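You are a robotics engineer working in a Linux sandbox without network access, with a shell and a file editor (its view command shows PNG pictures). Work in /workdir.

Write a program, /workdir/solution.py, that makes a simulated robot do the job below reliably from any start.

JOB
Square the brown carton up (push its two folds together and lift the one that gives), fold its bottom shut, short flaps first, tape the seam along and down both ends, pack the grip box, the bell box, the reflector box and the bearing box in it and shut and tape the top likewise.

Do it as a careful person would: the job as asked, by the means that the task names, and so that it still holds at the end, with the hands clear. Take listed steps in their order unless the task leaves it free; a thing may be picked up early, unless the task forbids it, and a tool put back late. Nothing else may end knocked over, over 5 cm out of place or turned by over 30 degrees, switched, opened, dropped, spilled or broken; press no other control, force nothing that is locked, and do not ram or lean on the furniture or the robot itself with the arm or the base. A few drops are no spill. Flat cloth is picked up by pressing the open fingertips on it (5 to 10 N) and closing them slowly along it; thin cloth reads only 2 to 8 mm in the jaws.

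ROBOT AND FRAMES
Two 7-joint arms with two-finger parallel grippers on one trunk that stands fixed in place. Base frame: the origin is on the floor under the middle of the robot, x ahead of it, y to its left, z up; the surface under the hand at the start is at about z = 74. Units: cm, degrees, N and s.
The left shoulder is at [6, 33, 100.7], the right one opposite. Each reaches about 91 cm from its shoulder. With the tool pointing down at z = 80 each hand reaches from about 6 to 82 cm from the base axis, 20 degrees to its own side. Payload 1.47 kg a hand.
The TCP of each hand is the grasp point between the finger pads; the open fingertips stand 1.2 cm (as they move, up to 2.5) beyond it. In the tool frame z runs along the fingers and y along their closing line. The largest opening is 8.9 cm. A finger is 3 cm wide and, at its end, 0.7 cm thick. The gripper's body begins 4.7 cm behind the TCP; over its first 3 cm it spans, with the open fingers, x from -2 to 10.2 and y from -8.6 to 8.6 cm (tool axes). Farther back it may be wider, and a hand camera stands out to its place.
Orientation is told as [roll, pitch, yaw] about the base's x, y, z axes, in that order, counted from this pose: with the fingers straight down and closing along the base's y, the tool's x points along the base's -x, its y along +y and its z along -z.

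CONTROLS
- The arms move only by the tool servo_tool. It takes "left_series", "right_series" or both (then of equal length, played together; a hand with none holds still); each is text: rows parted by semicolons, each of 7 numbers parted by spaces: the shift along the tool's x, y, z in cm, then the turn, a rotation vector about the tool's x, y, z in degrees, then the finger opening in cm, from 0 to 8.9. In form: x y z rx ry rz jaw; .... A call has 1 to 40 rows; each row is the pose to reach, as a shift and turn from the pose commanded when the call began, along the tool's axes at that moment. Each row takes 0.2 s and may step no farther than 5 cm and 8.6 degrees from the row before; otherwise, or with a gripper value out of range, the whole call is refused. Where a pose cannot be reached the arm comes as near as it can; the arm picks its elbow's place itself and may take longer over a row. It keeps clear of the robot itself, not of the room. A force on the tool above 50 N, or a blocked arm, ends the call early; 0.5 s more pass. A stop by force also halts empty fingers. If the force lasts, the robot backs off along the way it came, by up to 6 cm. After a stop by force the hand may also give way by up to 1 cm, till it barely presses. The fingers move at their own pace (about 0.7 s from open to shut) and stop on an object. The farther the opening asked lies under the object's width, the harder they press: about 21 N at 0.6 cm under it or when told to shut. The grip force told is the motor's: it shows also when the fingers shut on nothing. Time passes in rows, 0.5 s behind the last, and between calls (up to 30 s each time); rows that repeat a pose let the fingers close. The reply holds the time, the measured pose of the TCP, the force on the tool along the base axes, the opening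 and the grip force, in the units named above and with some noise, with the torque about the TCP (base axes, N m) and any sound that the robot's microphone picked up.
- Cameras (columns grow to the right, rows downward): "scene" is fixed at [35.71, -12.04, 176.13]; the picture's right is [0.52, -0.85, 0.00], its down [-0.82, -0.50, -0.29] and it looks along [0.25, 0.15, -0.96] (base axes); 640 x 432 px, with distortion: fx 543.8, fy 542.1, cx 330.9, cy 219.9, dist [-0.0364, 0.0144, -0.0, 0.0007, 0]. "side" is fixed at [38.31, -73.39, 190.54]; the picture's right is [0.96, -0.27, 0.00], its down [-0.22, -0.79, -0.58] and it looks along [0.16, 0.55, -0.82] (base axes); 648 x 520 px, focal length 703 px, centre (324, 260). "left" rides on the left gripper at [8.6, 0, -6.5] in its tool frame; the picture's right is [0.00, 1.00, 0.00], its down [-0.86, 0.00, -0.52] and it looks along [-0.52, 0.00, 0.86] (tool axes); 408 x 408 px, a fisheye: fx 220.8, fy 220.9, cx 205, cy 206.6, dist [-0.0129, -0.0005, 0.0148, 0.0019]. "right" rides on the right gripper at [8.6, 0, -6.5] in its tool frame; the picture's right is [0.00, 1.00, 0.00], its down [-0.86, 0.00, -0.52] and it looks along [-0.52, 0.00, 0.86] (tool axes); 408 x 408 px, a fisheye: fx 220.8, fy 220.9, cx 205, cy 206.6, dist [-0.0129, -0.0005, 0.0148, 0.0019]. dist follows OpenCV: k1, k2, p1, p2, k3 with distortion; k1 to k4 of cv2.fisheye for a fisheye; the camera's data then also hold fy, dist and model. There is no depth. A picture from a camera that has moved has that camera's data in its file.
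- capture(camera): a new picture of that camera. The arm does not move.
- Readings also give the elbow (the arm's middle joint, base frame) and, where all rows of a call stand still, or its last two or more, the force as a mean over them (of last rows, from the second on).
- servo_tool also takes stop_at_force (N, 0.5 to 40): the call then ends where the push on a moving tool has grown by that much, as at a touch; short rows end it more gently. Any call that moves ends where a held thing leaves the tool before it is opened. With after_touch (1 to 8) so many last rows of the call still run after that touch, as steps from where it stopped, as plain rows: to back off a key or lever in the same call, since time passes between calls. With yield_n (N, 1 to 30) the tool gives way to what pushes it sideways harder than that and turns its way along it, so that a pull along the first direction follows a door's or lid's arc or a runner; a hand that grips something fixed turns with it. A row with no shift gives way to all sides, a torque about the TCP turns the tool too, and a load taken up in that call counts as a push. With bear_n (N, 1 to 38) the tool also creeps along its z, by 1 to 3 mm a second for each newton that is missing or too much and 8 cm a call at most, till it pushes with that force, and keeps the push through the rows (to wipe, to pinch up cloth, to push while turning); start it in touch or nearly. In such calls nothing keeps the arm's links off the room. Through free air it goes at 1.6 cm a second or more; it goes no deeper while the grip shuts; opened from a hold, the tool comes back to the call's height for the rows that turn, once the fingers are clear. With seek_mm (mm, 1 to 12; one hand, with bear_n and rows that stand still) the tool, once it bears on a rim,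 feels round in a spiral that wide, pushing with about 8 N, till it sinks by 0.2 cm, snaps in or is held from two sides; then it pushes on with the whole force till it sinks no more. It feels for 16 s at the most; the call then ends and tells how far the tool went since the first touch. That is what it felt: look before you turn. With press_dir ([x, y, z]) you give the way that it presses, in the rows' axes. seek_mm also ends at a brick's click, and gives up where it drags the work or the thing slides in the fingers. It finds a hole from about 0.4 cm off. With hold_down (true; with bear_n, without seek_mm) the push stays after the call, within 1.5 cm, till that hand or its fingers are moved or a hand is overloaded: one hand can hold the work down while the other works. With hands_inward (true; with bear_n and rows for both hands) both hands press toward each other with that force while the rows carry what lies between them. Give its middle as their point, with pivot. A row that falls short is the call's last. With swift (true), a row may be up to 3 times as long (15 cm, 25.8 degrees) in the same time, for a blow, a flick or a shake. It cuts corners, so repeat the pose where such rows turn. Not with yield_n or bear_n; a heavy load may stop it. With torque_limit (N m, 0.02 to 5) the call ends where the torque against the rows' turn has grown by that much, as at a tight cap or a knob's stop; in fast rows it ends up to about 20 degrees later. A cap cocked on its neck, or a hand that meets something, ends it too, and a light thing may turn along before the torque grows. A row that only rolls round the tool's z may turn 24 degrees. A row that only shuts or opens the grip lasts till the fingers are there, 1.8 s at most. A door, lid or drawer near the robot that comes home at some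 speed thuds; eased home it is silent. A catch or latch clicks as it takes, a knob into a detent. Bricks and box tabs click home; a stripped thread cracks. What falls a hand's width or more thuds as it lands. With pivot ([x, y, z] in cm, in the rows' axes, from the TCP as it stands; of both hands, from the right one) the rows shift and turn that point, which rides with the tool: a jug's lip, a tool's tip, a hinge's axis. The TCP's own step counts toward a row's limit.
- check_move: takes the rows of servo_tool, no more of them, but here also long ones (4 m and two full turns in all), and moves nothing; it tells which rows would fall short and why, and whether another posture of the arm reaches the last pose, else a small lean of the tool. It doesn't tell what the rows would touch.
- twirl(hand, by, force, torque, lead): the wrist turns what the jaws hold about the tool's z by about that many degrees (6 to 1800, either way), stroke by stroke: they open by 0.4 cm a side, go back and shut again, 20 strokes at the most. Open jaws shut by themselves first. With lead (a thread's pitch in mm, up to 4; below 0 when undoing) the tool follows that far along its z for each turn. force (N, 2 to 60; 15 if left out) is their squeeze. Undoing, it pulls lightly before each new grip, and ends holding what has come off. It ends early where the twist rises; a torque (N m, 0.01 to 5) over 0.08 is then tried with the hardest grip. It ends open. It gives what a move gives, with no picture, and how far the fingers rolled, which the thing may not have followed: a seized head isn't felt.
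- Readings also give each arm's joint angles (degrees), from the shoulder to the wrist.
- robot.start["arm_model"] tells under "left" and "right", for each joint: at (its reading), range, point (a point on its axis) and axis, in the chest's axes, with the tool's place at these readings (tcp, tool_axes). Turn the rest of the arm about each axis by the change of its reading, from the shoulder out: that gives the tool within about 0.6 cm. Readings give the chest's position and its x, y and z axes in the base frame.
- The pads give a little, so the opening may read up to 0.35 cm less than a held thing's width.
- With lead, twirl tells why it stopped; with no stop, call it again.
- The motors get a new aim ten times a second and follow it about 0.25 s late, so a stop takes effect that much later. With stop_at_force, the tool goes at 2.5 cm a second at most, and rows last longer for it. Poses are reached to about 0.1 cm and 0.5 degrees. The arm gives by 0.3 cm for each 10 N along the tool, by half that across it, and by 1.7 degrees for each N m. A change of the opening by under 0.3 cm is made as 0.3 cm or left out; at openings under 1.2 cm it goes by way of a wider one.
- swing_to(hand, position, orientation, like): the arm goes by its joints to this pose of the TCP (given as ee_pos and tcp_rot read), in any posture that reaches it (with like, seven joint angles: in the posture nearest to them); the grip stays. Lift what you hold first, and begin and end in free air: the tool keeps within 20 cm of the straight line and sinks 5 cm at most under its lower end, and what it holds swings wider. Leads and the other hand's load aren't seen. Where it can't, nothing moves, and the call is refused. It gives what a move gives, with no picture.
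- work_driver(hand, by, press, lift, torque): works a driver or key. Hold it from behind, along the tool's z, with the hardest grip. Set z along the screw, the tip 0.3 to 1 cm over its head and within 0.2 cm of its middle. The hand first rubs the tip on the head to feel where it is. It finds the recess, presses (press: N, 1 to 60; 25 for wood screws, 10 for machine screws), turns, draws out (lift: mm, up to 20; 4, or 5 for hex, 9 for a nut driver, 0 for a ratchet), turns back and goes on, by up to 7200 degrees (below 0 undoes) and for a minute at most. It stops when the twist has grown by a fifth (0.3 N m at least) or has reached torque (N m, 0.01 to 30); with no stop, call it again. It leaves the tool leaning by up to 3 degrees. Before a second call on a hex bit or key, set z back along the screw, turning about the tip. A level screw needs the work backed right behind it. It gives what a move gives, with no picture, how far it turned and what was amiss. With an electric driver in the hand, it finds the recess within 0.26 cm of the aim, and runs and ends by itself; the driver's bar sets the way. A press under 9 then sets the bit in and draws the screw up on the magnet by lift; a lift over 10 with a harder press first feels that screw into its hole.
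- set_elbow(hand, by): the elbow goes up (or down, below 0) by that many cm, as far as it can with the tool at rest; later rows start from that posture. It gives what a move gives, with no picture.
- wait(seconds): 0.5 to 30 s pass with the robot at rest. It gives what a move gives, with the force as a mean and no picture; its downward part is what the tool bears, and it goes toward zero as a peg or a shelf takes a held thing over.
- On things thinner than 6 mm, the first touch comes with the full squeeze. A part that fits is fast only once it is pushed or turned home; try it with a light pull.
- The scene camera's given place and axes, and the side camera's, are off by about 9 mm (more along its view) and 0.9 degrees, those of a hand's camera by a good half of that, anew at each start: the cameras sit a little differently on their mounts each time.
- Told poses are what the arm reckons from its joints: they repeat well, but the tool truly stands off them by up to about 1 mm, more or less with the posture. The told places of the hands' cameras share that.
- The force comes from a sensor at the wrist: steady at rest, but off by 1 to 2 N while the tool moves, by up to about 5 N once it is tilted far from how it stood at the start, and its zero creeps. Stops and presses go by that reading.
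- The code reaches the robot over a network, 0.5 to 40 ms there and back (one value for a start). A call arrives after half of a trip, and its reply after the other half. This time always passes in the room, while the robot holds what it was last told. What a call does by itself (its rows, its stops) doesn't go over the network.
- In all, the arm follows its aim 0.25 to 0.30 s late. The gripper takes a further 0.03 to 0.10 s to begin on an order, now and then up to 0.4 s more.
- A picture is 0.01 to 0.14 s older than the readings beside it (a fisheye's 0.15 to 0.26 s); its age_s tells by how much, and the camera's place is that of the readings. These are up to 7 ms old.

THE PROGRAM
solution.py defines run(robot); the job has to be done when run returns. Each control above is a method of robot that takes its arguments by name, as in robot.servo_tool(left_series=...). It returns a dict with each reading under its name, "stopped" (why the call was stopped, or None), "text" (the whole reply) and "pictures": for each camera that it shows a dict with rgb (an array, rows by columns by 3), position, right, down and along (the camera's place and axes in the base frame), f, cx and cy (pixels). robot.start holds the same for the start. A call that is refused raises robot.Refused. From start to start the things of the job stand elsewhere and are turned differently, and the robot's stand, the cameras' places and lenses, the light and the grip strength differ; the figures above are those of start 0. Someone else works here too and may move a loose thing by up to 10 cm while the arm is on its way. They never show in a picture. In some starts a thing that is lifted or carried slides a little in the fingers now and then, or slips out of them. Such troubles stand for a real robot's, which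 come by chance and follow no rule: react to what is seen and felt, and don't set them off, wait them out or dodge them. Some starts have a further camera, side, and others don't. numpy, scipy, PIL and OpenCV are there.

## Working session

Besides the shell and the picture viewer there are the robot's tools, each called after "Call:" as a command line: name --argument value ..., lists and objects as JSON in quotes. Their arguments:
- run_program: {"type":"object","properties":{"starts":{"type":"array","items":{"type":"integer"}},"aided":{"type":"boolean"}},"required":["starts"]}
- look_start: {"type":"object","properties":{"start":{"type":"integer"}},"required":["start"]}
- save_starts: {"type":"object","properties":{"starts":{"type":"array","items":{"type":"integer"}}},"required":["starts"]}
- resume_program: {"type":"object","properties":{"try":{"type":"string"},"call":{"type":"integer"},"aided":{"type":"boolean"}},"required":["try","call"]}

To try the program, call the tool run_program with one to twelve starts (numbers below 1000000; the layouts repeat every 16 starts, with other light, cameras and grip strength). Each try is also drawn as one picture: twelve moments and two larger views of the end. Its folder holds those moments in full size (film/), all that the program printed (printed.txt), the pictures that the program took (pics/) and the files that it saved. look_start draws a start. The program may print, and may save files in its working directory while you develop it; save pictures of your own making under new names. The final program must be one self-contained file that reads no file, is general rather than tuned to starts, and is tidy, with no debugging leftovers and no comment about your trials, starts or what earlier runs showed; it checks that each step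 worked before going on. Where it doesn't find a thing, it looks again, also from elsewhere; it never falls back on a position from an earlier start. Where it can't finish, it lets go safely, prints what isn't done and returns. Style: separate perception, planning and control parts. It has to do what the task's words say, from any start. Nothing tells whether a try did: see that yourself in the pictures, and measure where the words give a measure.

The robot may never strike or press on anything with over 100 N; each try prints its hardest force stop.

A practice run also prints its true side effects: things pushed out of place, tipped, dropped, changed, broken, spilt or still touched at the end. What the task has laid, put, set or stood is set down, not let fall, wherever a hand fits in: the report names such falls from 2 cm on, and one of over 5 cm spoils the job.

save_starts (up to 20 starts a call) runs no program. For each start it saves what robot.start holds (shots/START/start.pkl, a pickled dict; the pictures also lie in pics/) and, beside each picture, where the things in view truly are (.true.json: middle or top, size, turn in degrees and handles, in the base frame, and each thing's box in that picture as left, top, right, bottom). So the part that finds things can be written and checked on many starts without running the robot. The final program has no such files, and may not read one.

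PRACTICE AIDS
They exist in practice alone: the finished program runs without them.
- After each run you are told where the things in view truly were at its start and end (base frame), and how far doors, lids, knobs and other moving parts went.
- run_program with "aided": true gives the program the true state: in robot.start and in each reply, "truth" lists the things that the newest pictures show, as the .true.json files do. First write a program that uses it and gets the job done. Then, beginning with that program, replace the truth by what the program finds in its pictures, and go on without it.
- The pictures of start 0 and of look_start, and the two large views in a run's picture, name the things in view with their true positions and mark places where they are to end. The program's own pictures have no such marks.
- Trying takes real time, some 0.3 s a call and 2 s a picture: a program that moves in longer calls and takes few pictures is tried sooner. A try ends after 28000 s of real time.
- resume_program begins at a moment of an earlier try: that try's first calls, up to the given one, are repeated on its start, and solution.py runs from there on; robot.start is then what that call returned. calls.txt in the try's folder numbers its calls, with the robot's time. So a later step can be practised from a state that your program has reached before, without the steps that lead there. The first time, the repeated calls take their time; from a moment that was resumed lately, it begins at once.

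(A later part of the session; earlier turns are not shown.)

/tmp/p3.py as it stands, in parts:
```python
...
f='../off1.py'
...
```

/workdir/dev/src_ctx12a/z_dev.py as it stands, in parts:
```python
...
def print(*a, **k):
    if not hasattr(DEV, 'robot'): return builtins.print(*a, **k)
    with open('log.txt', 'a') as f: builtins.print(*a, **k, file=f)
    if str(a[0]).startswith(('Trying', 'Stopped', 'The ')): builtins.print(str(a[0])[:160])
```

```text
truly, at the start (base frame, cm): brown carton middle [57.2, -9.7, 74.2], turned -92.0 degrees; grip box middle [66.8, 22.6, 75.9], turned -98.0 degrees; brown carton inside top [53.0, -9.5, 81.3], turned -92.0 degrees; bell box middle [53.9, 24.3, 76.4], turned -98.0 degrees; reflector box middle [52.7, 15.1, 75.7], turned -98.0 degrees; bearing box middle [65.1, 13.4, 75.9], turned -98.0 degrees; black spares tray middle [60.8, 18.8, 74.7], turned -98.0 degrees; brown carton back bottom flap middle [48.3, -23.3, 75.1], turned to 0.0 degrees (shut 90.0, open 0.0); brown carton front bottom flap middle [48.9, -9.3, 74.2], turned to 0.0 degrees (shut 90.0, open 0.0); brown carton left bottom flap middle [49.4, -6.3, 74.8], turned to 0.0 degrees (shut 90.0, open 0.0); brown carton back wall middle [56.6, -23.6, 75.1], turned to 178.0 degrees (shut 90.0, open 0.0); brown carton left wall middle [57.4, -6.6, 74.8], turned to 2.0 degrees (shut 90.0, open 0.0); brown carton back top flap middle [65.0, -24.0, 75.1], turned to 0.0 degrees (shut 90.0, open 0.0); brown carton front top flap middle [65.6, -10.0, 74.2], turned to 0.0 degrees (shut 90.0, open 0.0); brown carton left top flap middle [65.3, -7.0, 74.8], turned to 0.0 degrees (shut 90.0, open 0.0)
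truly, at the end (base frame, cm): brown carton middle [57.2, -9.7, 74.2], turned -92.0 degrees; grip box middle [66.8, 22.6, 75.9], turned -98.0 degrees; brown carton inside top [53.0, -9.5, 81.3], turned -92.0 degrees; bell box middle [53.9, 24.3, 76.4], turned -98.0 degrees; reflector box middle [52.7, 15.1, 75.7], turned -98.0 degrees; bearing box middle [65.1, 13.4, 75.9], turned -98.0 degrees; brown carton back bottom flap middle [48.3, -23.3, 75.1], turned to 0.0 degrees (shut 90.0, open 0.0); brown carton back wall middle [56.6, -23.6, 75.1], turned to 178.0 degrees (shut 90.0, open 0.0); black spares tray middle [60.8, 18.8, 74.7], turned -98.0 degrees; brown carton front bottom flap middle [48.9, -9.3, 74.2], turned to 0.0 degrees (shut 90.0, open 0.0); brown carton back top flap middle [65.0, -24.0, 75.1], turned to 0.0 degrees (shut 90.0, open 0.0); brown carton left bottom flap middle [49.4, -6.3, 74.8], turned to 0.0 degrees (shut 90.0, open 0.0); brown carton left wall middle [57.4, -6.6, 74.8], turned to 2.0 degrees (shut 90.0, open 0.0)
truly, parts that move: brown carton back bottom flap turns from 90 (shut) to 0 (open) degrees: 0 at the start, 0 to 0 on the way, 0 at the end; brown carton front bottom flap turns from 90 (shut) to 0 (open) degrees: 0 at the start, 0 to 0 on the way, 0 at the end; brown carton left bottom flap turns from 90 (shut) to 0 (open) degrees: 0 at the start, 0 to 0 on the way, 0 at the end; brown carton back wall turns from 90 (shut) to 0 (open) degrees: 178 at the start, 178 to 178 on the way, 178 at the end; brown carton left wall turns from 90 (shut) to 0 (open) degrees: 2 at the start, 2 to 2 on the way, 2 at the end; brown carton back top flap turns from 90 (shut) to 0 (open) degrees: 0 at the start, 0 to 0 on the way, 0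 at the end; brown carton front top flap turns from 90 (shut) to 0 (open) degrees: 0 at the start, 0 to 0 on the way, 0 at the end; brown carton left top flap turns from 90 (shut) to 0 (open) degrees: 0 at the start, 0 to 0 on the way, 0 at the end
Trying to find the things: the pictures of the carton do not agree.
Trying to find the things: the pictures of the carton do not agree.
Trying to find the things: the pictures of the carton do not agree.
Stopped: could not find the things. Not done: find the things, square the carton up, stand the carton up, fold the short bottom flaps, turn the carton lengthwise, fold the long bottom flaps, tape the bottom, turn the carton over, spread the top flaps, pack the grip box, pack the bell box, pack the reflector box, pack the bearing box, fold the short top flaps, fold the long top flaps, tape the top.

start 84: the program ran to its end; ended at 1361 s after 670 calls; force stops 0; side effects: none; picture: runs/054_start84/film.png
truly, at the start (base frame, cm): brown carton middle [66.0, -17.8, 74.2], turned -87.0 degrees; grip box middle [76.4, 18.4, 75.9], turned -83.0 degrees; brown carton inside top [61.8, -18.0, 81.3], turned -87.0 degrees; bell box middle [63.4, 16.9, 76.4], turned -83.0 degrees; reflector box middle [64.5, 7.7, 75.7], turned -83.0 degrees; bearing box middle [76.9, 9.1, 75.9], turned -83.0 degrees; brown carton back bottom flap middle [58.4, -32.2, 75.1], turned to 0.0 degrees (shut 90.0, open 0.0); brown carton front bottom flap middle [57.7, -18.2, 74.2], turned to 0.0 degrees (shut 90.0, open 0.0); brown carton left bottom flap middle [57.9, -15.2, 74.8], turned to 0.0 degrees (shut 90.0, open 0.0); brown carton back wall middle [66.7, -31.8, 75.1], turned to 178.0 degrees (shut 90.0, open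 0.0); brown carton left wall middle [65.9, -14.8, 74.8], turned to 2.0 degrees (shut 90.0, open 0.0); brown carton back top flap middle [75.1, -31.3, 75.1], turned to 0.0 degrees (shut 90.0, open 0.0); brown carton left top flap middle [73.9, -14.4, 74.8], turned to 0.0 degrees (shut 90.0, open 0.0); brown carton front top flap middle [74.4, -17.4, 74.2], turned to 0.0 degrees (shut 90.0, open 0.0)
truly, at the end (base frame, cm): brown carton middle [62.4, -22.5, 79.0], turned 179.0 degrees; grip box middle [69.9, -16.0, 76.2], turned -179.0 degrees; brown carton inside top [62.5, -15.4, 74.8], turned 179.0 degrees; bell box middle [62.4, -12.3, 76.3], turned 180.0 degrees; reflector box middle [55.1, -18.9, 76.0], turned -180.0 degrees; bearing box middle [62.2, -18.3, 75.8], turned -91.0 degrees; brown carton front top flap middle [62.5, -19.0, 83.8], turned to 90.3 degrees (shut 90.0, open 0.0); brown carton right top flap middle [55.7, -15.2, 83.4], turned to 90.0 degrees (shut 90.0, open 0.0); brown carton right wall middle [52.1, -15.2, 79.0], turned to 88.3 degrees (shut 90.0, open 0.0); brown carton back top flap middle [62.2, -11.7, 83.8], turned to 90.3 degrees (shut 90.0, open 0.0); brown carton left top flap middle [68.9, -15.5, 83.4], turned to 90.0 degrees (shut 90.0, open 0.0); brown carton front bottom flap middle [62.5, -19.0, 74.2], turned to 90.0 degrees (shut 90.0, open 0.0)
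truly, parts that move: brown carton back bottom flap turns from 90 (shut) to 0 (open) degrees: 0 at the start, 0 to 90.4 on the way, 90 at the end; brown carton front bottom flap turns from 90 (shut) to 0 (open) degrees: 0 at the start, -0.1 to 90.4 on the way, 90 at the end; brown carton left bottom flap turns from 90 (shut) to 0 (open) degrees: 0 at the start, 0 to 155.5 on the way, 89.7 at the end; brown carton back wall turns from 90 (shut) to 0 (open) degrees: 178 at the start, 45 to 178 on the way, 91.7 at the end; brown carton left wall turns from 90 (shut) to 0 (open) degrees: 2 at the start, 2 to 135 on the way, 88.3 at the end; brown carton back top flap turns from 90 (shut) to 0 (open) degrees: 0 at the start, -98.8 to 90.3 on the way, 90.3 at the end; brown carton left top flap turns from 90 (shut) to 0 (open) degrees: 0 at the start, 0 to 142.5 on the way, 90 at the end; brown carton front top flap turns from 90 (shut) to 0 (open) degrees: 0 at the start, -99.8 to 90.3 on the way, 90.3 at the end
Trying to square the carton up: the fold does not give.
The carton is packed and taped.

start 85: the program ran to its end; ended at 1203 s after 633 calls; force stops 0; side effects: none; picture: runs/054_start85/film.png
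truly, at the start (base frame, cm): brown carton middle [63.3, -6.3, 74.2], turned -83.0 degrees; grip box middle [65.0, 25.3, 75.9], turned -108.0 degrees; brown carton inside top [59.1, -6.7, 81.3], turned -83.0 degrees; bell box middle [52.6, 29.4, 76.4], turned -108.0 degrees; reflector box middle [49.7, 20.6, 75.7], turned -108.0 degrees; bearing box middle [61.6, 16.7, 75.9], turned -108.0 degrees; brown carton back wall middle [64.9, -20.1, 75.1], turned to 178.0 degrees (shut 90.0, open 0.0); brown carton back bottom flap middle [56.6, -21.1, 75.1], turned to 0.0 degrees (shut 90.0, open 0.0); brown carton back top flap middle [73.3, -19.2, 75.1], turned to 0.0 degrees (shut 90.0, open 0.0); red tape gun middle [59.6, -38.9, 76.9], turned 22.0 degrees; brown carton front bottom flap middle [55.0, -7.2, 74.2], turned to 0.0 degrees (shut 90.0, open 0.0); brown carton left bottom flap middle [55.0, -4.2, 74.8], turned to 0.0 degrees (shut 90.0, open 0.0); brown carton left wall middle [62.9, -3.3, 74.8], turned to 2.0 degrees (shut 90.0, open 0.0); brown carton front top flap middle [71.6, -5.3, 74.2], turned to 0.0 degrees (shut 90.0, open 0.0); brown carton left top flap middle [70.9, -2.3, 74.8], turned to 0.0 degrees (shut 90.0, open 0.0); black spares tray middle [58.3, 22.8, 74.7], turned -108.0 degrees
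truly, at the end (base frame, cm): brown carton middle [56.7, -11.4, 79.0], turned -163.0 degrees; grip box middle [61.6, -2.8, 76.2], turned -164.0 degrees; brown carton inside top [54.6, -4.6, 74.8], turned -163.0 degrees; bell box middle [53.2, -1.4, 76.3], turned -73.0 degrees; reflector box middle [48.4, -9.9, 76.0], turned -161.0 degrees; bearing box middle [55.1, -7.5, 75.8], turned -73.0 degrees; red tape gun middle [59.4, -38.9, 76.9], turned 22.0 degrees; brown carton back top flap middle [53.2, -1.2, 83.8], turned to 90.3 degrees (shut 90.0, open 0.0); brown carton back wall middle [52.2, 2.2, 79.0], turned to 91.2 degrees (shut 90.0, open 0.0); brown carton right top flap middle [48.1, -6.5, 83.4], turned to 90.0 degrees (shut 90.0, open 0.0); brown carton left top flap middle [60.8, -2.7, 83.4], turned to 90.0 degrees (shut 90.0, open 0.0); black spares tray middle [58.3, 22.8, 74.7], turned -108.0 degrees; brown carton front top flap middle [55.6, -8.0, 83.8], turned to 90.3 degrees (shut 90.0, open 0.0); brown carton right wall middle [44.7, -7.6, 79.0], turned to 88.8 degrees (shut 90.0, open 0.0); brown carton left wall middle [64.2, -1.6, 79.0], turned to 88.8 degrees (shut 90.0, open 0.0)
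truly, parts that move: brown carton back wall turns from 90 (shut) to 0 (open) degrees: 178 at the start, 45 to 178 on the way, 91.2 at the end; brown carton back bottom flap turns from 90 (shut) to 0 (open) degrees: 0 at the start, 0 to 90.4 on the way, 90 at the end; brown carton back top flap turns from 90 (shut) to 0 (open) degrees: 0 at the start, -100.2 to 90.3 on the way, 90.3 at the end; brown carton front bottom flap turns from 90 (shut) to 0 (open) degrees: 0 at the start, 0 to 90.4 on the way, 90 at the end; brown carton left bottom flap turns from 90 (shut) to 0 (open) degrees: 0 at the start, 0 to 159.9 on the way, 89.7 at the end; brown carton left wall turns from 90 (shut) to 0 (open) degrees: 2 at the start, 2 to 135 on the way, 88.8 at the end; brown carton front top flap turns from 90 (shut) to 0 (open) degrees: 0 at the start, -99.5 to 90.3 on the way, 90.3 at the end; brown carton left top flap turns from 90 (shut) to 0 (open) degrees: 0 at the start, 0 to 142.6 on the way, 90 at the end
The carton is packed and taped.

start 86: the program ran to its end; ended at 1361 s after 659 calls; force stops 0; side effects: none; picture: runs/054_start86/film.png
truly, at the start (base frame, cm): brown carton middle [60.8, -19.3, 74.2], turned -86.0 degrees; grip box middle [55.5, 15.9, 75.9], turned -4.0 degrees; brown carton inside top [56.6, -19.6, 81.3], turned -86.0 degrees; bell box middle [54.6, 2.9, 76.4], turned -4.0 degrees; reflector box middle [63.9, 2.3, 75.7], turned -4.0 degrees; bearing box middle [64.7, 14.8, 75.9], turned -4.0 degrees; black spares tray middle [59.6, 10.1, 74.7], turned -4.0 degrees; brown carton left bottom flap middle [52.7, -16.8, 74.8], turned to 0.0 degrees (shut 90.0, open 0.0); brown carton front bottom flap middle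 [52.5, -19.8, 74.2], turned to 0.0 degrees (shut 90.0, open 0.0); brown carton back bottom flap middle [53.4, -33.8, 75.1], turned to 0.0 degrees (shut 90.0, open 0.0); brown carton right bottom flap middle [54.0, -36.8, 74.4], turned to -0.0 degrees (shut 90.0, open 0.0); brown carton left wall middle [60.7, -16.3, 74.8], turned to 2.0 degrees (shut 90.0, open 0.0); brown carton back wall middle [61.7, -33.3, 75.1], turned to 178.0 degrees (shut 90.0, open 0.0); brown carton right wall middle [61.9, -36.3, 74.4], turned to 2.0 degrees (shut 90.0, open 0.0); brown carton left top flap middle [68.6, -15.8, 74.8], turned to 0.0 degrees (shut 90.0, open 0.0); brown carton front top flap middle [69.2, -18.8, 74.2], turned to 0.0 degrees (shut 90.0, open 0.0)
truly, at the end (base frame, cm): brown carton middle [58.9, -26.7, 79.0], turned -175.0 degrees; grip box middle [65.6, -19.3, 76.2], turned -173.0 degrees; brown carton inside top [58.2, -19.5, 74.8], turned -175.0 degrees; bell box middle [57.8, -16.2, 76.3], turned -85.0 degrees; reflector box middle [51.1, -23.6, 76.0], turned 7.0 degrees; bearing box middle [58.1, -22.5, 75.8], turned -84.0 degrees; brown carton front top flap middle [58.6, -23.1, 83.8], turned to 90.3 degrees (shut 90.0, open 0.0); brown carton right top flap middle [51.4, -20.1, 83.4], turned to 90.0 degrees (shut 90.0, open 0.0); brown carton right wall middle [47.9, -20.5, 79.0], turned to 88.1 degrees (shut 90.0, open 0.0); brown carton back top flap middle [57.4, -16.0, 83.8], turned to 90.3 degrees (shut 90.0, open 0.0); brown carton left top flap middle [64.6, -19.0, 83.4], turned to 90.0 degrees (shut 90.0, open 0.0); brown carton right bottom flap middle [51.4, -20.1, 74.5], turned to 89.7 degrees (shut 90.0, open 0.0); brown carton front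 bottom flap middle [58.6, -23.1, 74.2], turned to 90.0 degrees (shut 90.0, open 0.0); brown carton back wall middle [57.1, -12.4, 79.0], turned to 91.9 degrees (shut 90.0, open 0.0); brown carton left wall middle [68.1, -18.6, 79.0], turned to 88.1 degrees (shut 90.0, open 0.0); brown carton back bottom flap middle [57.4, -16.0, 74.2], turned to 90.0 degrees (shut 90.0, open 0.0)
truly, parts that move: brown carton left bottom flap turns from 90 (shut) to 0 (open) degrees: 0 at the start, 0 to 147.9 on the way, 89.7 at the end; brown carton front bottom flap turns from 90 (shut) to 0 (open) degrees: 0 at the start, -0.4 to 90.3 on the way, 90 at the end; brown carton back bottom flap turns from 90 (shut) to 0 (open) degrees: 0 at the start, 0 to 90.3 on the way, 90 at the end; brown carton right bottom flap turns from 90 (shut) to 0 (open) degrees: -0 at the start, -0 to 148.1 on the way, 89.7 at the end; brown carton left wall turns from 90 (shut) to 0 (open) degrees: 2 at the start, 2 to 135 on the way, 88.1 at the end; brown carton back wall turns from 90 (shut) to 0 (open) degrees: 178 at the start, 45 to 178 on the way, 91.9 at the end; brown carton right wall turns from 90 (shut) to 0 (open) degrees: 2 at the start, 2 to 135 on the way, 88.1 at the end; brown carton left top flap turns from 90 (shut) to 0 (open) degrees: 0 at the start, 0 to 142.4 on the way, 90 at the end
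Trying to square the carton up: the fold does not give.
The carton is packed and taped.

start 87: the program ran to its end; ended at 1400 s after 680 calls; force stops 0; side effects: none; picture: runs/054_start87/film.png
truly, at the start (base frame, cm): grip box middle [72.8, 12.0, 75.9], turned -77.0 degrees; brown carton inside top [67.2, -20.0, 81.3], turned -124.0 degrees; bell box middle [60.2, 9.1, 76.4], turned -77.0 degrees; reflector box middle [62.3, 0.0, 75.7], turned -77.0 degrees; bearing box middle [74.5, 2.9, 75.9], turned -77.0 degrees; brown carton back bottom flap middle [55.8, -29.2, 75.1], turned to 0.0 degrees (shut 90.0, open 0.0); brown carton right bottom flap middle [54.5, -32.0, 74.4], turned to -0.0 degrees (shut 90.0, open 0.0); black spares tray middle [68.5, 6.4, 74.7], turned -77.0 degrees; brown carton front bottom flap middle [63.7, -17.7, 74.2], turned to 0.0 degrees (shut 90.0, open 0.0); brown carton back wall middle [62.8, -34.0, 75.1], turned to 178.0 degrees (shut 90.0, open 0.0); brown carton right wall middle [61.1, -36.5, 74.4], turned to 2.0 degrees (shut 90.0, open 0.0); brown carton left bottom flap middle [65.7, -15.4, 74.8], turned to 0.0 degrees (shut 90.0, open 0.0); brown carton left wall middle [72.3, -19.9, 74.8], turned to 2.0 degrees (shut 90.0, open 0.0)
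truly, at the end (base frame, cm): brown carton middle [60.6, -26.7, 79.0], turned 178.0 degrees; grip box middle [67.6, -20.5, 76.2], turned 173.0 degrees; brown carton inside top [60.8, -19.6, 74.8], turned 178.0 degrees; bell box middle [60.6, -16.3, 76.3], turned -92.0 degrees; reflector box middle [53.1, -22.9, 76.0], turned 0.0 degrees; bearing box middle [59.9, -22.5, 75.8], turned -91.0 degrees; brown carton front top flap middle [60.7, -23.2, 83.8], turned to 90.3 degrees (shut 90.0, open 0.0); brown carton right top flap middle [54.0, -19.2, 83.4], turned to 90.0 degrees (shut 90.0, open 0.0); brown carton right wall middle [50.4, -19.2, 79.0], turned to 88.1 degrees (shut 90.0, open 0.0); brown carton back top flap middle [60.5, -15.9, 83.8], turned to 90.3 degrees (shut 90.0, open 0.0); brown carton left top flap middle [67.2, -19.9, 83.4], turned to 90.0 degrees (shut 90.0, open 0.0); brown carton right bottom flap middle [54.0, -19.2, 74.5], turned to 89.7 degrees (shut 90.0, open 0.0); brown carton front bottom flap middle [60.7, -23.2, 74.2], turned to 90.0 degrees (shut 90.0, open 0.0); brown carton back wall middle [60.6, -12.4, 79.0], turned to 91.9 degrees (shut 90.0, open 0.0); brown carton left wall middle [70.8, -19.9, 79.0], turned to 88.1 degrees (shut 90.0, open 0.0); brown carton back bottom flap middle [60.5, -15.9, 74.2], turned to 90.0 degrees (shut 90.0, open 0.0)
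truly, parts that move: brown carton back bottom flap turns from 90 (shut) to 0 (open) degrees: 0 at the start, 0 to 90.3 on the way, 90 at the end; brown carton right bottom flap turns from 90 (shut) to 0 (open) degrees: -0 at the start, -0 to 145.9 on the way, 89.7 at the end; brown carton front bottom flap turns from 90 (shut) to 0 (open) degrees: 0 at the start, 0 to 90.3 on the way, 90 at the end; brown carton back wall turns from 90 (shut) to 0 (open) degrees: 178 at the start, 45 to 178 on the way, 91.9 at the end; brown carton right wall turns from 90 (shut) to 0 (open) degrees: 2 at the start, 2 to 135 on the way, 88.1 at the end; brown carton left bottom flap turns from 90 (shut) to 0 (open) degrees: 0 at the start, 0 to 147.5 on the way, 89.7 at the end; brown carton left wall turns from 90 (shut) to 0 (open) degrees: 2 at the start, 2 to 135 on the way, 88.1 at the end; brown carton right top flap turns from 90 (shut) to 0 (open) degrees: -0 at the start, -0 to 143.3 on the way, 90 at the end
Trying to square the carton up: the fold does not give.
The carton is packed and taped.

start 88: the program ran to its end; ended at 1365 s after 698 calls; force stops 0; side effects: none; picture: runs/054_start88/film.png
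truly, at the start (base frame, cm): grip box middle [67.0, 30.7, 75.9], turned -94.0 degrees; brown carton inside top [63.7, -4.3, 81.3], turned -117.0 degrees; bell box middle [54.1, 31.5, 76.4], turned -94.0 degrees; reflector box middle [53.5, 22.2, 75.7], turned -94.0 degrees; bearing box middle [65.9, 21.4, 75.9], turned -94.0 degrees; brown carton back bottom flap middle [53.5, -14.8, 75.1], turned to 0.0 degrees (shut 90.0, open 0.0); brown carton right bottom flap middle [52.5, -17.7, 74.4], turned to -0.0 degrees (shut 90.0, open 0.0); brown carton front bottom flap middle [60.0, -2.4, 74.2], turned to 0.0 degrees (shut 90.0, open 0.0); brown carton back wall middle [61.0, -18.7, 75.1], turned to 178.0 degrees (shut 90.0, open 0.0); brown carton left bottom flap middle [61.7, 0.1, 74.8], turned to 0.0 degrees (shut 90.0, open 0.0); brown carton right wall middle [59.6, -21.4, 74.4], turned to 2.0 degrees (shut 90.0, open 0.0); brown carton left wall middle [68.8, -3.6, 74.8], turned to 2.0 degrees (shut 90.0, open 0.0); brown carton back top flap middle [68.4, -22.5, 75.1], turned to 0.0 degrees (shut 90.0, open 0.0); black spares tray middle [61.3, 26.5, 74.7], turned -94.0 degrees; brown carton right top flap middle [66.7, -25.0, 74.4], turned to -0.0 degrees (shut 90.0, open 0.0); brown carton front top flap middle [74.9, -10.1, 74.2], turned to 0.0 degrees (shut 90.0, open 0.0)
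truly, at the end (base frame, cm): brown carton middle [62.4, -8.2, 79.0], turned 175.0 degrees; grip box middle [70.1, -2.1, 76.2], turned 175.0 degrees; brown carton inside top [63.0, -1.0, 74.8], turned 175.0 degrees; bell box middle [62.9, 2.4, 76.3], turned 85.0 degrees; reflector box middle [55.3, -3.5, 76.0], turned 178.0 degrees; bearing box middle [62.5, -4.0, 75.8], turned -95.0 degrees; brown carton right top flap middle [56.2, -0.3, 83.4], turned to 90.0 degrees (shut 90.0, open 0.0); red tape gun middle [65.2, -47.0, 76.9], turned -13.0 degrees; brown carton back top flap middle [62.8, 2.6, 83.8], turned to 90.3 degrees (shut 90.0, open 0.0); brown carton right wall middle [52.6, -0.1, 79.0], turned to 87.9 degrees (shut 90.0, open 0.0); brown carton back wall middle [63.1, 6.2, 79.0], turned to 92.1 degrees (shut 90.0, open 0.0); black spares tray middle [61.3, 26.5, 74.7], turned -94.0 degrees; brown carton front top flap middle [62.7, -4.6, 83.8], turned to 90.3 degrees (shut 90.0, open 0.0); brown carton left top flap middle [69.4, -1.6, 83.4], turned to 90.0 degrees (shut 90.0, open 0.0)
truly, parts that move: brown carton back bottom flap turns from 90 (shut) to 0 (open) degrees: 0 at the start, 0 to 90.4 on the way, 90 at the end; brown carton right bottom flap turns from 90 (shut) to 0 (open) degrees: -0 at the start, -0 to 152.5 on the way, 89.7 at the end; brown carton front bottom flap turns from 90 (shut) to 0 (open) degrees: 0 at the start, -0.3 to 90.4 on the way, 90 at the end; brown carton back wall turns from 90 (shut) to 0 (open) degrees: 178 at the start, 45 to 178 on the way, 92.1 at the end; brown carton left bottom flap turns from 90 (shut) to 0 (open) degrees: 0 at the start, 0 to 139.9 on the way, 89.7 at the end; brown carton right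 wall turns from 90 (shut) to 0 (open) degrees: 2 at the start, 2 to 135 on the way, 87.9 at the end; brown carton left wall turns from 90 (shut) to 0 (open) degrees: 2 at the start, 2 to 135 on the way, 87.9 at the end; brown carton back top flap turns from 90 (shut) to 0 (open) degrees: 0 at the start, -98.4 to 90.3 on the way, 90.3 at the end
Trying to square the carton up: the fold does not give.
The carton is packed and taped.

start 89: the program ran to its end; ended at 594 s after 256 calls; force stops 0; side effects: none; picture: runs/054_start89/film.png
truly, at the start (base frame, cm): brown carton middle [60.1, -15.6, 74.2], turned -82.0 degrees; grip box middle [62.9, 14.9, 75.9], turned -95.0 degrees; brown carton inside top [55.9, -16.2, 81.3], turned -82.0 degrees; bell box middle [49.9, 16.0, 76.4], turned -95.0 degrees; reflector box middle [49.1, 6.7, 75.7], turned -95.0 degrees; bearing box middle [61.6, 5.7, 75.9], turned -95.0 degrees; brown carton back bottom flap middle [53.8, -30.6, 75.1], turned to 0.0 degrees (shut 90.0, open 0.0); brown carton back wall middle [62.1, -29.4, 75.1], turned to 178.0 degrees (shut 90.0, open 0.0); brown carton right wall middle [62.5, -32.4, 74.4], turned to 2.0 degrees (shut 90.0, open 0.0); brown carton back top flap middle [70.4, -28.2, 75.1], turned to 0.0 degrees (shut 90.0, open 0.0); red tape gun middle [62.6, -54.9, 76.9], turned 26.0 degrees; brown carton front bottom flap middle [51.8, -16.8, 74.2], turned to 0.0 degrees (shut 90.0, open 0.0); brown carton left bottom flap middle [51.8, -13.7, 74.8], turned to 0.0 degrees (shut 90.0, open 0.0); brown carton left wall middle [59.7, -12.6, 74.8], turned to 2.0 degrees (shut 90.0, open 0.0); black spares tray middle [57.0, 10.9, 74.7], turned -95.0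 degrees; brown carton front top flap middle [68.4, -14.4, 74.2], turned to 0.0 degrees (shut 90.0, open 0.0)
truly, at the end (base frame, cm): brown carton middle [53.4, -25.3, 85.9], turned 10.0 degrees; grip box middle [62.9, 14.9, 75.9], turned -95.0 degrees; brown carton inside top [52.2, -18.2, 90.1], turned 10.0 degrees; bell box middle [49.9, 16.0, 76.4], turned -95.0 degrees; reflector box middle [49.1, 6.7, 75.7], turned -95.0 degrees; bearing box middle [61.6, 5.7, 75.9], turned -95.0 degrees; brown carton front bottom flap middle [53.0, -22.5, 92.9], turned to 52.0 degrees (shut 90.0, open 0.0); brown carton left bottom flap middle [46.0, -19.4, 90.2], turned to 92.7 degrees (shut 90.0, open 0.0); brown carton left wall middle [42.5, -19.9, 85.9], turned to 87.7 degrees (shut 90.0, open 0.0); brown carton back bottom flap middle [52.0, -13.9, 92.9], turned to 52.6 degrees (shut 90.0, open 0.0); brown carton right bottom flap middle [59.0, -16.9, 90.4], turned to 88.6 degrees (shut 90.0, open 0.0); brown carton front top flap middle [53.5, -25.4, 77.5], turned to -0.6 degrees (shut 90.0, open 0.0); brown carton left top flap middle [42.5, -19.9, 77.9], turned to 0.0 degrees (shut 90.0, open 0.0); brown carton right wall middle [62.5, -16.5, 85.9], turned to 87.7 degrees (shut 90.0, open 0.0); brown carton back wall middle [51.5, -11.1, 85.9], turned to 92.3 degrees (shut 90.0, open 0.0); red tape gun middle [72.1, -48.0, 76.7], turned -140.0 degrees
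truly, parts that move: brown carton back bottom flap turns from 90 (shut) to 0 (open) degrees: 0 at the start, 0 to 90.4 on the way, 52.6 at the end; brown carton back wall turns from 90 (shut) to 0 (open) degrees: 178 at the start, 45 to 178 on the way, 92.3 at the end; brown carton right wall turns from 90 (shut) to 0 (open) degrees: 2 at the start, 2 to 135 on the way, 87.7 at the end; brown carton back top flap turns from 90 (shut) to 0 (open) degrees: 0 at the start, 0 to 4.9 on the way, 1.6 at the end; brown carton front bottom flap turns from 90 (shut) to 0 (open) degrees: 0 at the start, 0 to 89.1 on the way, 52 at the end; brown carton left bottom flap turns from 90 (shut) to 0 (open) degrees: 0 at the start, 0 to 155.1 on the way, 92.7 at the end; brown carton left wall turns from 90 (shut) to 0 (open) degrees: 2 at the start, 2 to 135 on the way, 87.7 at the end; brown carton front top flap turns from 90 (shut) to 0 (open) degrees: 0 at the start, -1.4 to 1.6 on the way, -0.6 at the end
Trying to square the carton up: the fold does not give.
Trying to tape the bottom: the tape gun has slipped out of the hand.
Stopped: the tape gun is not found. Not done: tape the bottom, turn the carton over, spread the top flaps, pack the grip box, pack the bell box, pack the reflector box, pack the bearing box, fold the short top flaps, fold the long top flaps, tape the top.

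start 90: the program ran to its end; ended at 1258 s after 628 calls; force stops 0; side effects: none; picture: runs/054_start90/film.png
truly, at the start (base frame, cm): brown carton middle [58.9, -14.4, 74.2], turned -64.0 degrees; grip box middle [58.7, 8.0, 75.9], turned 95.0 degrees; brown carton inside top [55.1, -16.3, 81.3], turned -64.0 degrees; bell box middle [71.7, 9.1, 76.4], turned 95.0 degrees; reflector box middle [70.9, 18.4, 75.7], turned 95.0 degrees; bearing box middle [58.4, 17.3, 75.9], turned 95.0 degrees; black spares tray middle [63.8, 13.0, 74.7], turned 95.0 degrees; brown carton front bottom flap middle [51.4, -18.2, 74.2], turned to 0.0 degrees (shut 90.0, open 0.0); brown carton left bottom flap middle [50.4, -15.3, 74.8], turned to 0.0 degrees (shut 90.0, open 0.0); brown carton back bottom flap middle [57.6, -30.7, 75.1], turned to 0.0 degrees (shut 90.0, open 0.0); teal painting t-shirt middle [80.1, 38.7, 77.1], its own corners (two of the hem, then the upper outer ends) [[76.7, 37.4, 74.7], [79.4, 37.1, 74.1], [85.9, 30.2, 74.1], [77.3, 48.9, 74.1]], the middle of its top edge [84.5, 40.5, 74.2], 21% lying open; brown carton right bottom flap middle [59.2, -33.2, 74.4], turned to -0.0 degrees (shut 90.0, open 0.0); brown carton left wall middle [57.5, -11.7, 74.8], turned to 2.0 degrees (shut 90.0, open 0.0); brown carton back wall middle [65.1, -27.0, 75.1], turned to 178.0 degrees (shut 90.0, open 0.0); brown carton right wall middle [66.4, -29.7, 74.4], turned to 2.0 degrees (shut 90.0, open 0.0); brown carton left top flap middle [64.7, -8.2, 74.8], turned to 0.0 degrees (shut 90.0, open 0.0)
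truly, at the end (base frame, cm): brown carton middle [56.5, -23.9, 79.0], turned -167.0 degrees; grip box middle [62.2, -15.7, 76.2], turned 13.0 degrees; brown carton inside top [55.0, -16.8, 74.8], turned -167.0 degrees; bell box middle [53.9, -13.7, 76.3], turned -78.0 degrees; reflector box middle [48.4, -21.5, 76.0], turned 14.0 degrees; bearing box middle [55.5, -19.8, 75.8], turned -78.0 degrees; brown carton front top flap middle [55.8, -20.4, 83.8], turned to 90.3 degrees (shut 90.0, open 0.0); brown carton right top flap middle [48.3, -18.2, 83.4], turned to 90.0 degrees (shut 90.0, open 0.0); brown carton right wall middle [44.8, -19.1, 79.0], turned to 88.1 degrees (shut 90.0, open 0.0); brown carton back top flap middle [53.8, -13.4, 83.8], turned to 90.3 degrees (shut 90.0, open 0.0); brown carton left top flap middle [61.2, -15.5, 83.4], turned to 90.0 degrees (shut 90.0, open 0.0); red tape gun middle [62.4, -56.5, 76.9], turned -7.0 degrees; brown carton right bottom flap middle [48.3, -18.2, 74.5], turned to 89.7 degrees (shut 90.0, open 0.0); brown carton front bottom flap middle [55.8, -20.4, 74.2], turned to 90.0 degrees (shut 90.0, open 0.0); brown carton back wall middle [53.0, -9.9, 79.0], turned to 91.9 degrees (shut 90.0, open 0.0); brown carton left wall middle [64.7, -14.7, 79.0], turned to 88.1 degrees (shut 90.0, open 0.0)
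truly, parts that move: brown carton front bottom flap turns from 90 (shut) to 0 (open) degrees: 0 at the start, 0 to 90.4 on the way, 90 at the end; brown carton left bottom flap turns from 90 (shut) to 0 (open) degrees: 0 at the start, 0 to 147.1 on the way, 89.7 at the end; brown carton back bottom flap turns from 90 (shut) to 0 (open) degrees: 0 at the start, 0 to 90.4 on the way, 90 at the end; brown carton right bottom flap turns from 90 (shut) to 0 (open) degrees: -0 at the start, -0 to 149.2 on the way, 89.7 at the end; brown carton left wall turns from 90 (shut) to 0 (open) degrees: 2 at the start, 2 to 135 on the way, 88.1 at the end; brown carton back wall turns from 90 (shut) to 0 (open) degrees: 178 at the start, 45 to 178 on the way, 91.9 at the end; brown carton right wall turns from 90 (shut) to 0 (open) degrees: 2 at the start, 2 to 135 on the way, 88.1 at the end; brown carton left top flap turns from 90 (shut) to 0 (open) degrees: 0 at the start, 0 to 142.6 on the way, 90 at the end
The carton is packed and taped.

start 91: the program ran to its end; ended at 1260 s after 658 calls; force stops 0; side effects: none; picture: runs/054_start91/film.png
truly, at the start (base frame, cm): brown carton middle [65.8, -4.3, 74.2], turned -106.0 degrees; grip box middle [62.1, 36.8, 75.9], turned 0.0 degrees; brown carton inside top [61.8, -3.1, 81.3], turned -106.0 degrees; bell box middle [62.0, 23.8, 76.4], turned 0.0 degrees; reflector box middle [71.3, 23.8, 75.7], turned 0.0 degrees; bearing box middle [71.4, 36.3, 75.9], turned 0.0 degrees; brown carton back bottom flap middle [53.9, -15.4, 75.1], turned to 0.0 degrees (shut 90.0, open 0.0); brown carton front bottom flap middle [57.8, -2.0, 74.2], turned to 0.0 degrees (shut 90.0, open 0.0); brown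 carton left bottom flap middle [59.0, 0.8, 74.8], turned to 0.0 degrees (shut 90.0, open 0.0); brown carton back wall middle [61.9, -17.7, 75.1], turned to 178.0 degrees (shut 90.0, open 0.0); brown carton left wall middle [66.7, -1.4, 74.8], turned to 2.0 degrees (shut 90.0, open 0.0); black spares tray middle [66.5, 31.3, 74.7], turned 0.0 degrees; brown carton back top flap middle [70.0, -20.1, 75.1], turned to 0.0 degrees (shut 90.0, open 0.0); brown carton front top flap middle [73.9, -6.7, 74.2], turned to 0.0 degrees (shut 90.0, open 0.0); brown carton left top flap middle [74.4, -3.7, 74.8], turned to 0.0 degrees (shut 90.0, open 0.0)
truly, at the end (base frame, cm): brown carton middle [62.7, -5.9, 79.0], turned 173.0 degrees; grip box middle [70.8, -0.4, 76.2], turned -6.0 degrees; brown carton inside top [63.6, 1.2, 74.8], turned 173.0 degrees; bell box middle [63.7, 4.1, 76.3], turned -97.0 degrees; reflector box middle [55.7, -1.4, 76.0], turned -6.0 degrees; bearing box middle [63.1, -1.9, 75.8], turned -98.0 degrees; brown carton right top flap middle [56.8, 2.2, 83.4], turned to 90.0 degrees (shut 90.0, open 0.0); brown carton back top flap middle [63.6, 4.9, 83.8], turned to 90.3 degrees (shut 90.0, open 0.0); red tape gun middle [66.3, -41.0, 76.9], turned -5.0 degrees; brown carton right wall middle [53.2, 2.5, 79.0], turned to 88.1 degrees (shut 90.0, open 0.0); brown carton back wall middle [64.0, 8.4, 79.0], turned to 91.9 degrees (shut 90.0, open 0.0); brown carton front top flap middle [63.1, -2.4, 83.8], turned to 90.3 degrees (shut 90.0, open 0.0); brown carton left top flap middle [69.9, 0.3, 83.4], turned to 90.0 degrees (shut 90.0, open 0.0)
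truly, parts that move: brown carton back bottom flap turns from 90 (shut) to 0 (open) degrees: 0 at the start, 0 to 90.4 on the way, 90 at the end; brown carton front bottom flap turns from 90 (shut) to 0 (open) degrees: 0 at the start, 0 to 90.4 on the way, 90 at the end; brown carton left bottom flap turns from 90 (shut) to 0 (open) degrees: 0 at the start, 0 to 149.3 on the way, 89.7 at the end; brown carton back wall turns from 90 (shut) to 0 (open) degrees: 178 at the start, 45 to 178 on the way, 91.9 at the end; brown carton left wall turns from 90 (shut) to 0 (open) degrees: 2 at the start, 2 to 135 on the way, 88.1 at the end; brown carton back top flap turns from 90 (shut) to 0 (open) degrees: 0 at the start, -99.1 to 90.3 on the way, 90.3 at the end; brown carton front top flap turns from 90 (shut) to 0 (open) degrees: 0 at the start, -99.1 to 90.3 on the way, 90.3 at the end; brown carton left top flap turns from 90 (shut) to 0 (open) degrees: 0 at the start, 0 to 142.1 on the way, 90 at the end
Trying to square the carton up: the fold does not give.
The carton is packed and taped.
```

```bash
cd /workdir; ls runs/054_start83/pics | head -70 | tr '\n' ' '; ls runs/054_start89/pics | tail -40 | tr '\n' ' '; python - <<'E'
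import cv2,glob,numpy as np
fs=sorted(glob.glob('/workdir/runs/054_start83/pics/*.png'))
fs=[f for f in fs if 'left' in f or 'right' in f]
print(len(fs))
ims=[cv2.imread(f) for f in fs[2:10]]
cv2.imwrite('/tmp/m.png',np.vstack([np.hstack(ims[:4]),np.hstack(ims[4:8])]))
E
```

```text
000_left.json 000_left.png 000_right.json 000_right.png 000_scene.json 000_scene.png 000_side.json 000_side.png 007_left.json 007_left.png 008_right.json 008_right.png 014_left.json 014_left.png 017_left.json 017_left.png 019_left.json 019_left.png 026_right.json 026_right.png 028_right.json 028_right.png 031_right.json 031_right.png 037_left.json 037_left.png 038_right.json 038_right.png 045_left.json 045_left.png 047_left.json 047_left.png 050_left.json 050_left.png 057_right.json 057_right.png 059_right.json 059_right.png 062_right.json 062_right.png 068_left.json 068_left.png 069_right.json 069_right.png 076_left.json 076_left.png 078_left.json 078_left.png 081_left.json 081_left.png 087_right.json 087_right.png 089_right.json 089_right.png 092_right.json 092_right.png 211_left.json 211_left.png 212_right.json 212_right.png 225_left.json 225_left.png 226_right.json 226_right.png 230_right.json 230_right.png 236_right.json 236_right.png 241_right.json 241_right.png 243_left.json 243_left.png 262_left.json 262_left.png 263_right.json 263_right.png 268_right.json 268_right.png 272_right.json 272_right.png 276_right.json 276_right.png 281_right.json 281_right.png 286_left.json 286_left.png 287_right.json 287_right.png 292_left.json 292_left.png 293_right.json 293_right.png 298_left.json 298_left.png 299_right.json 299_right.png 26
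```

View /tmp/m.png

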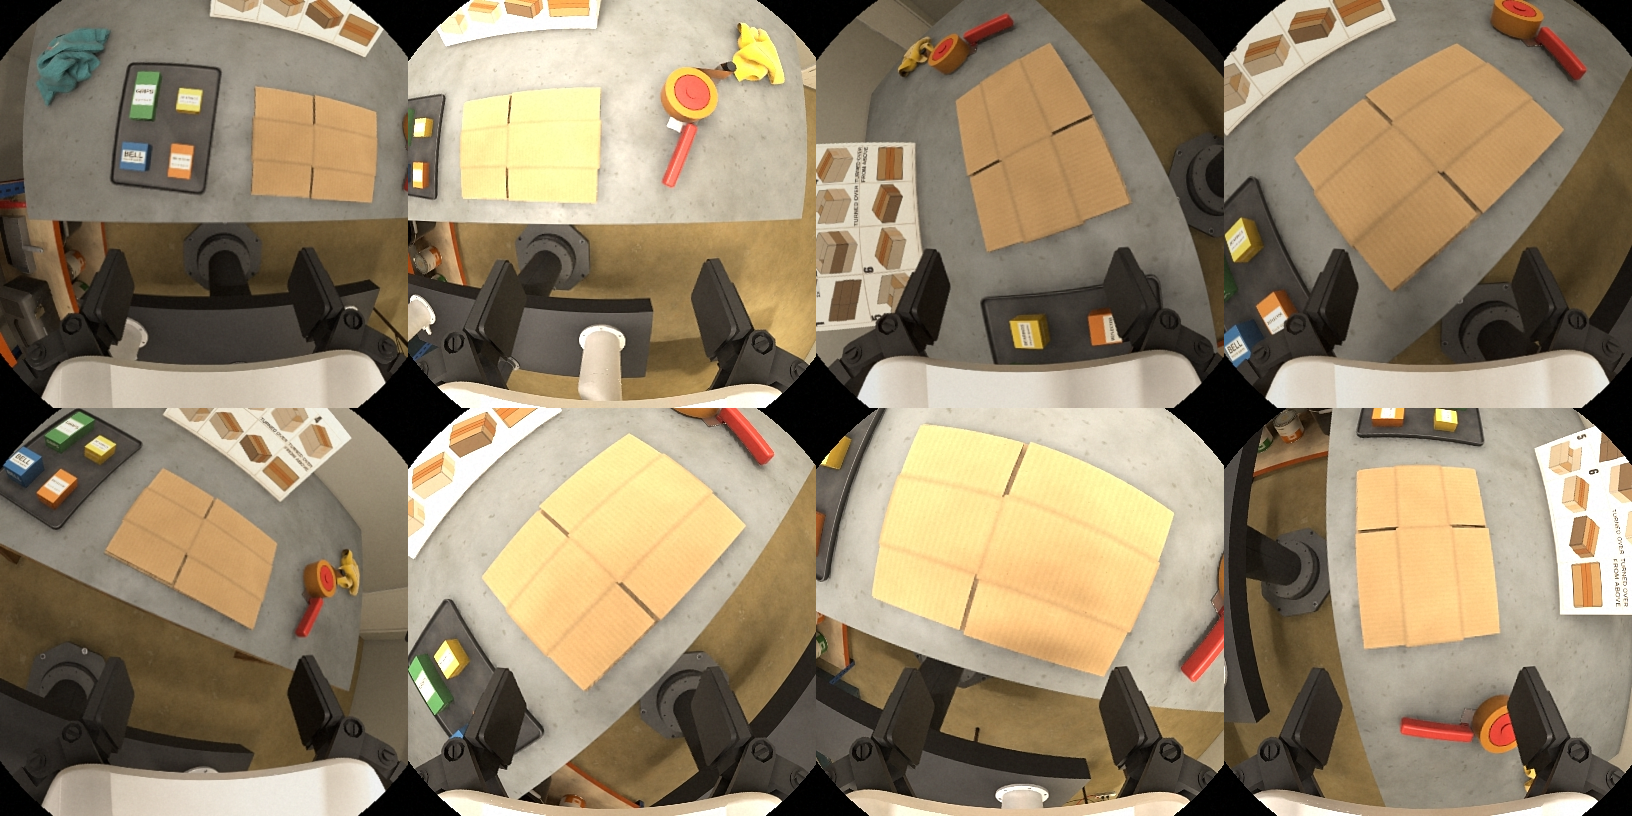

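Call:
save_starts --starts '[1000,1001,1002,1003,1004,1005,1006,1007,1008,1009,1010,1011,1012,1013,1014,1015,1016,1017,1018,1019]'

```text
shots/1000: start.pkl, pics/000_scene.true.json, pics/000_right.true.json, pics/000_left.true.json, pics/000_side.true.json
shots/1001: start.pkl, pics/000_scene.true.json, pics/000_right.true.json, pics/000_left.true.json, pics/000_side.true.json
shots/1002: start.pkl, pics/000_scene.true.json, pics/000_right.true.json, pics/000_left.true.json, pics/000_side.true.json
shots/1003: start.pkl, pics/000_scene.true.json, pics/000_right.true.json, pics/000_left.true.json, pics/000_side.true.json
shots/1004: start.pkl, pics/000_scene.true.json, pics/000_right.true.json, pics/000_left.true.json, pics/000_side.true.json
shots/1005: start.pkl, pics/000_scene.true.json, pics/000_right.true.json, pics/000_left.true.json, pics/000_side.true.json
shots/1006: start.pkl, pics/000_scene.true.json, pics/000_right.true.json, pics/000_left.true.json, pics/000_side.true.json
shots/1007: start.pkl, pics/000_scene.true.json, pics/000_right.true.json, pics/000_left.true.json, pics/000_side.true.json
shots/1008: start.pkl, pics/000_scene.true.json, pics/000_right.true.json, pics/000_left.true.json, pics/000_side.true.json
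shots/1009: start.pkl, pics/000_scene.true.json, pics/000_right.true.json, pics/000_left.true.json, pics/000_side.true.json
shots/1010: start.pkl, pics/000_scene.true.json, pics/000_right.true.json, pics/000_left.true.json, pics/000_side.true.json
shots/1011: start.pkl, pics/000_scene.true.json, pics/000_right.true.json, pics/000_left.true.json, pics/000_side.true.json
shots/1012: start.pkl, pics/000_scene.true.json, pics/000_right.true.json, pics/000_left.true.json, pics/000_side.true.json
shots/1013: start.pkl, pics/000_scene.true.json, pics/000_right.true.json, pics/000_left.true.json, pics/000_side.true.json
shots/1014: start.pkl, pics/000_scene.true.json, pics/000_right.true.json, pics/000_left.true.json, pics/000_side.true.json
shots/1015: start.pkl, pics/000_scene.true.json, pics/000_right.true.json, pics/000_left.true.json, pics/000_side.true.json
shots/1016: start.pkl, pics/000_scene.true.json, pics/000_right.true.json, pics/000_left.true.json, pics/000_side.true.json
shots/1017: start.pkl, pics/000_scene.true.json, pics/000_right.true.json, pics/000_left.true.json, pics/000_side.true.json
shots/1018: start.pkl, pics/000_scene.true.json, pics/000_right.true.json, pics/000_left.true.json, pics/000_side.true.json
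shots/1019: start.pkl, pics/000_scene.true.json, pics/000_right.true.json, pics/000_left.true.json, pics/000_side.true.json
```

```bash
cd /workdir; python - <<'E'
import cv2,glob,numpy as np
fs=sorted(glob.glob('/workdir/runs/054_start89/pics/*.png'))
ims=[cv2.imread(f) for f in fs if 'left' in f or 'right' in f]
names=[f.split('/')[-1] for f in fs if 'left' in f or 'right' in f]
sel=[names.index(n) for n in ('230_right.png','236_right.png','241_right.png','243_left.png','263_right.png','268_right.png','272_right.png','276_right.png')]
ims=[ims[i] for i in sel]
cv2.imwrite('/tmp/m.png',np.vstack([np.hstack(ims[:4]),np.hstack(ims[4:8])]))
E
ls shots | wc -l; sed -n '185,222p' runs/054_start89/calls.txt | tr '\n' ';'
```

```text
36
185 463.4 s capture;186 466.5 s servo_tool;187 468.3 s swing_to;188 470.5 s servo_tool;189 470.5 s capture;190 472.6 s servo_tool;191 474.9 s swing_to;192 476.1 s swing_to;193 478.5 s servo_tool;194 478.5 s capture;195 480.1 s servo_tool;196 482.8 s servo_tool;197 484.7 s servo_tool;198 490.1 s servo_tool;199 490.1 s capture;200 493.5 s servo_tool;201 493.5 s capture;202 497.8 s servo_tool;203 500.5 s servo_tool;204 500.9 s servo_tool;205 501.8 s servo_tool;206 502.7 s servo_tool;207 506.9 s servo_tool;208 508.2 s servo_tool;209 509.8 s servo_tool;210 510.9 s servo_tool;211 514.0 s servo_tool;212 517.0 s servo_tool;213 518.9 s servo_tool;214 521.0 s servo_tool;215 523.4 s servo_tool;216 525.7 s swing_to;217 529.1 s swing_to;218 531.2 s servo_tool;219 531.2 s capture;220 531.3 s capture;221 534.2 s servo_tool;222 536.1 s swing_to;
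```

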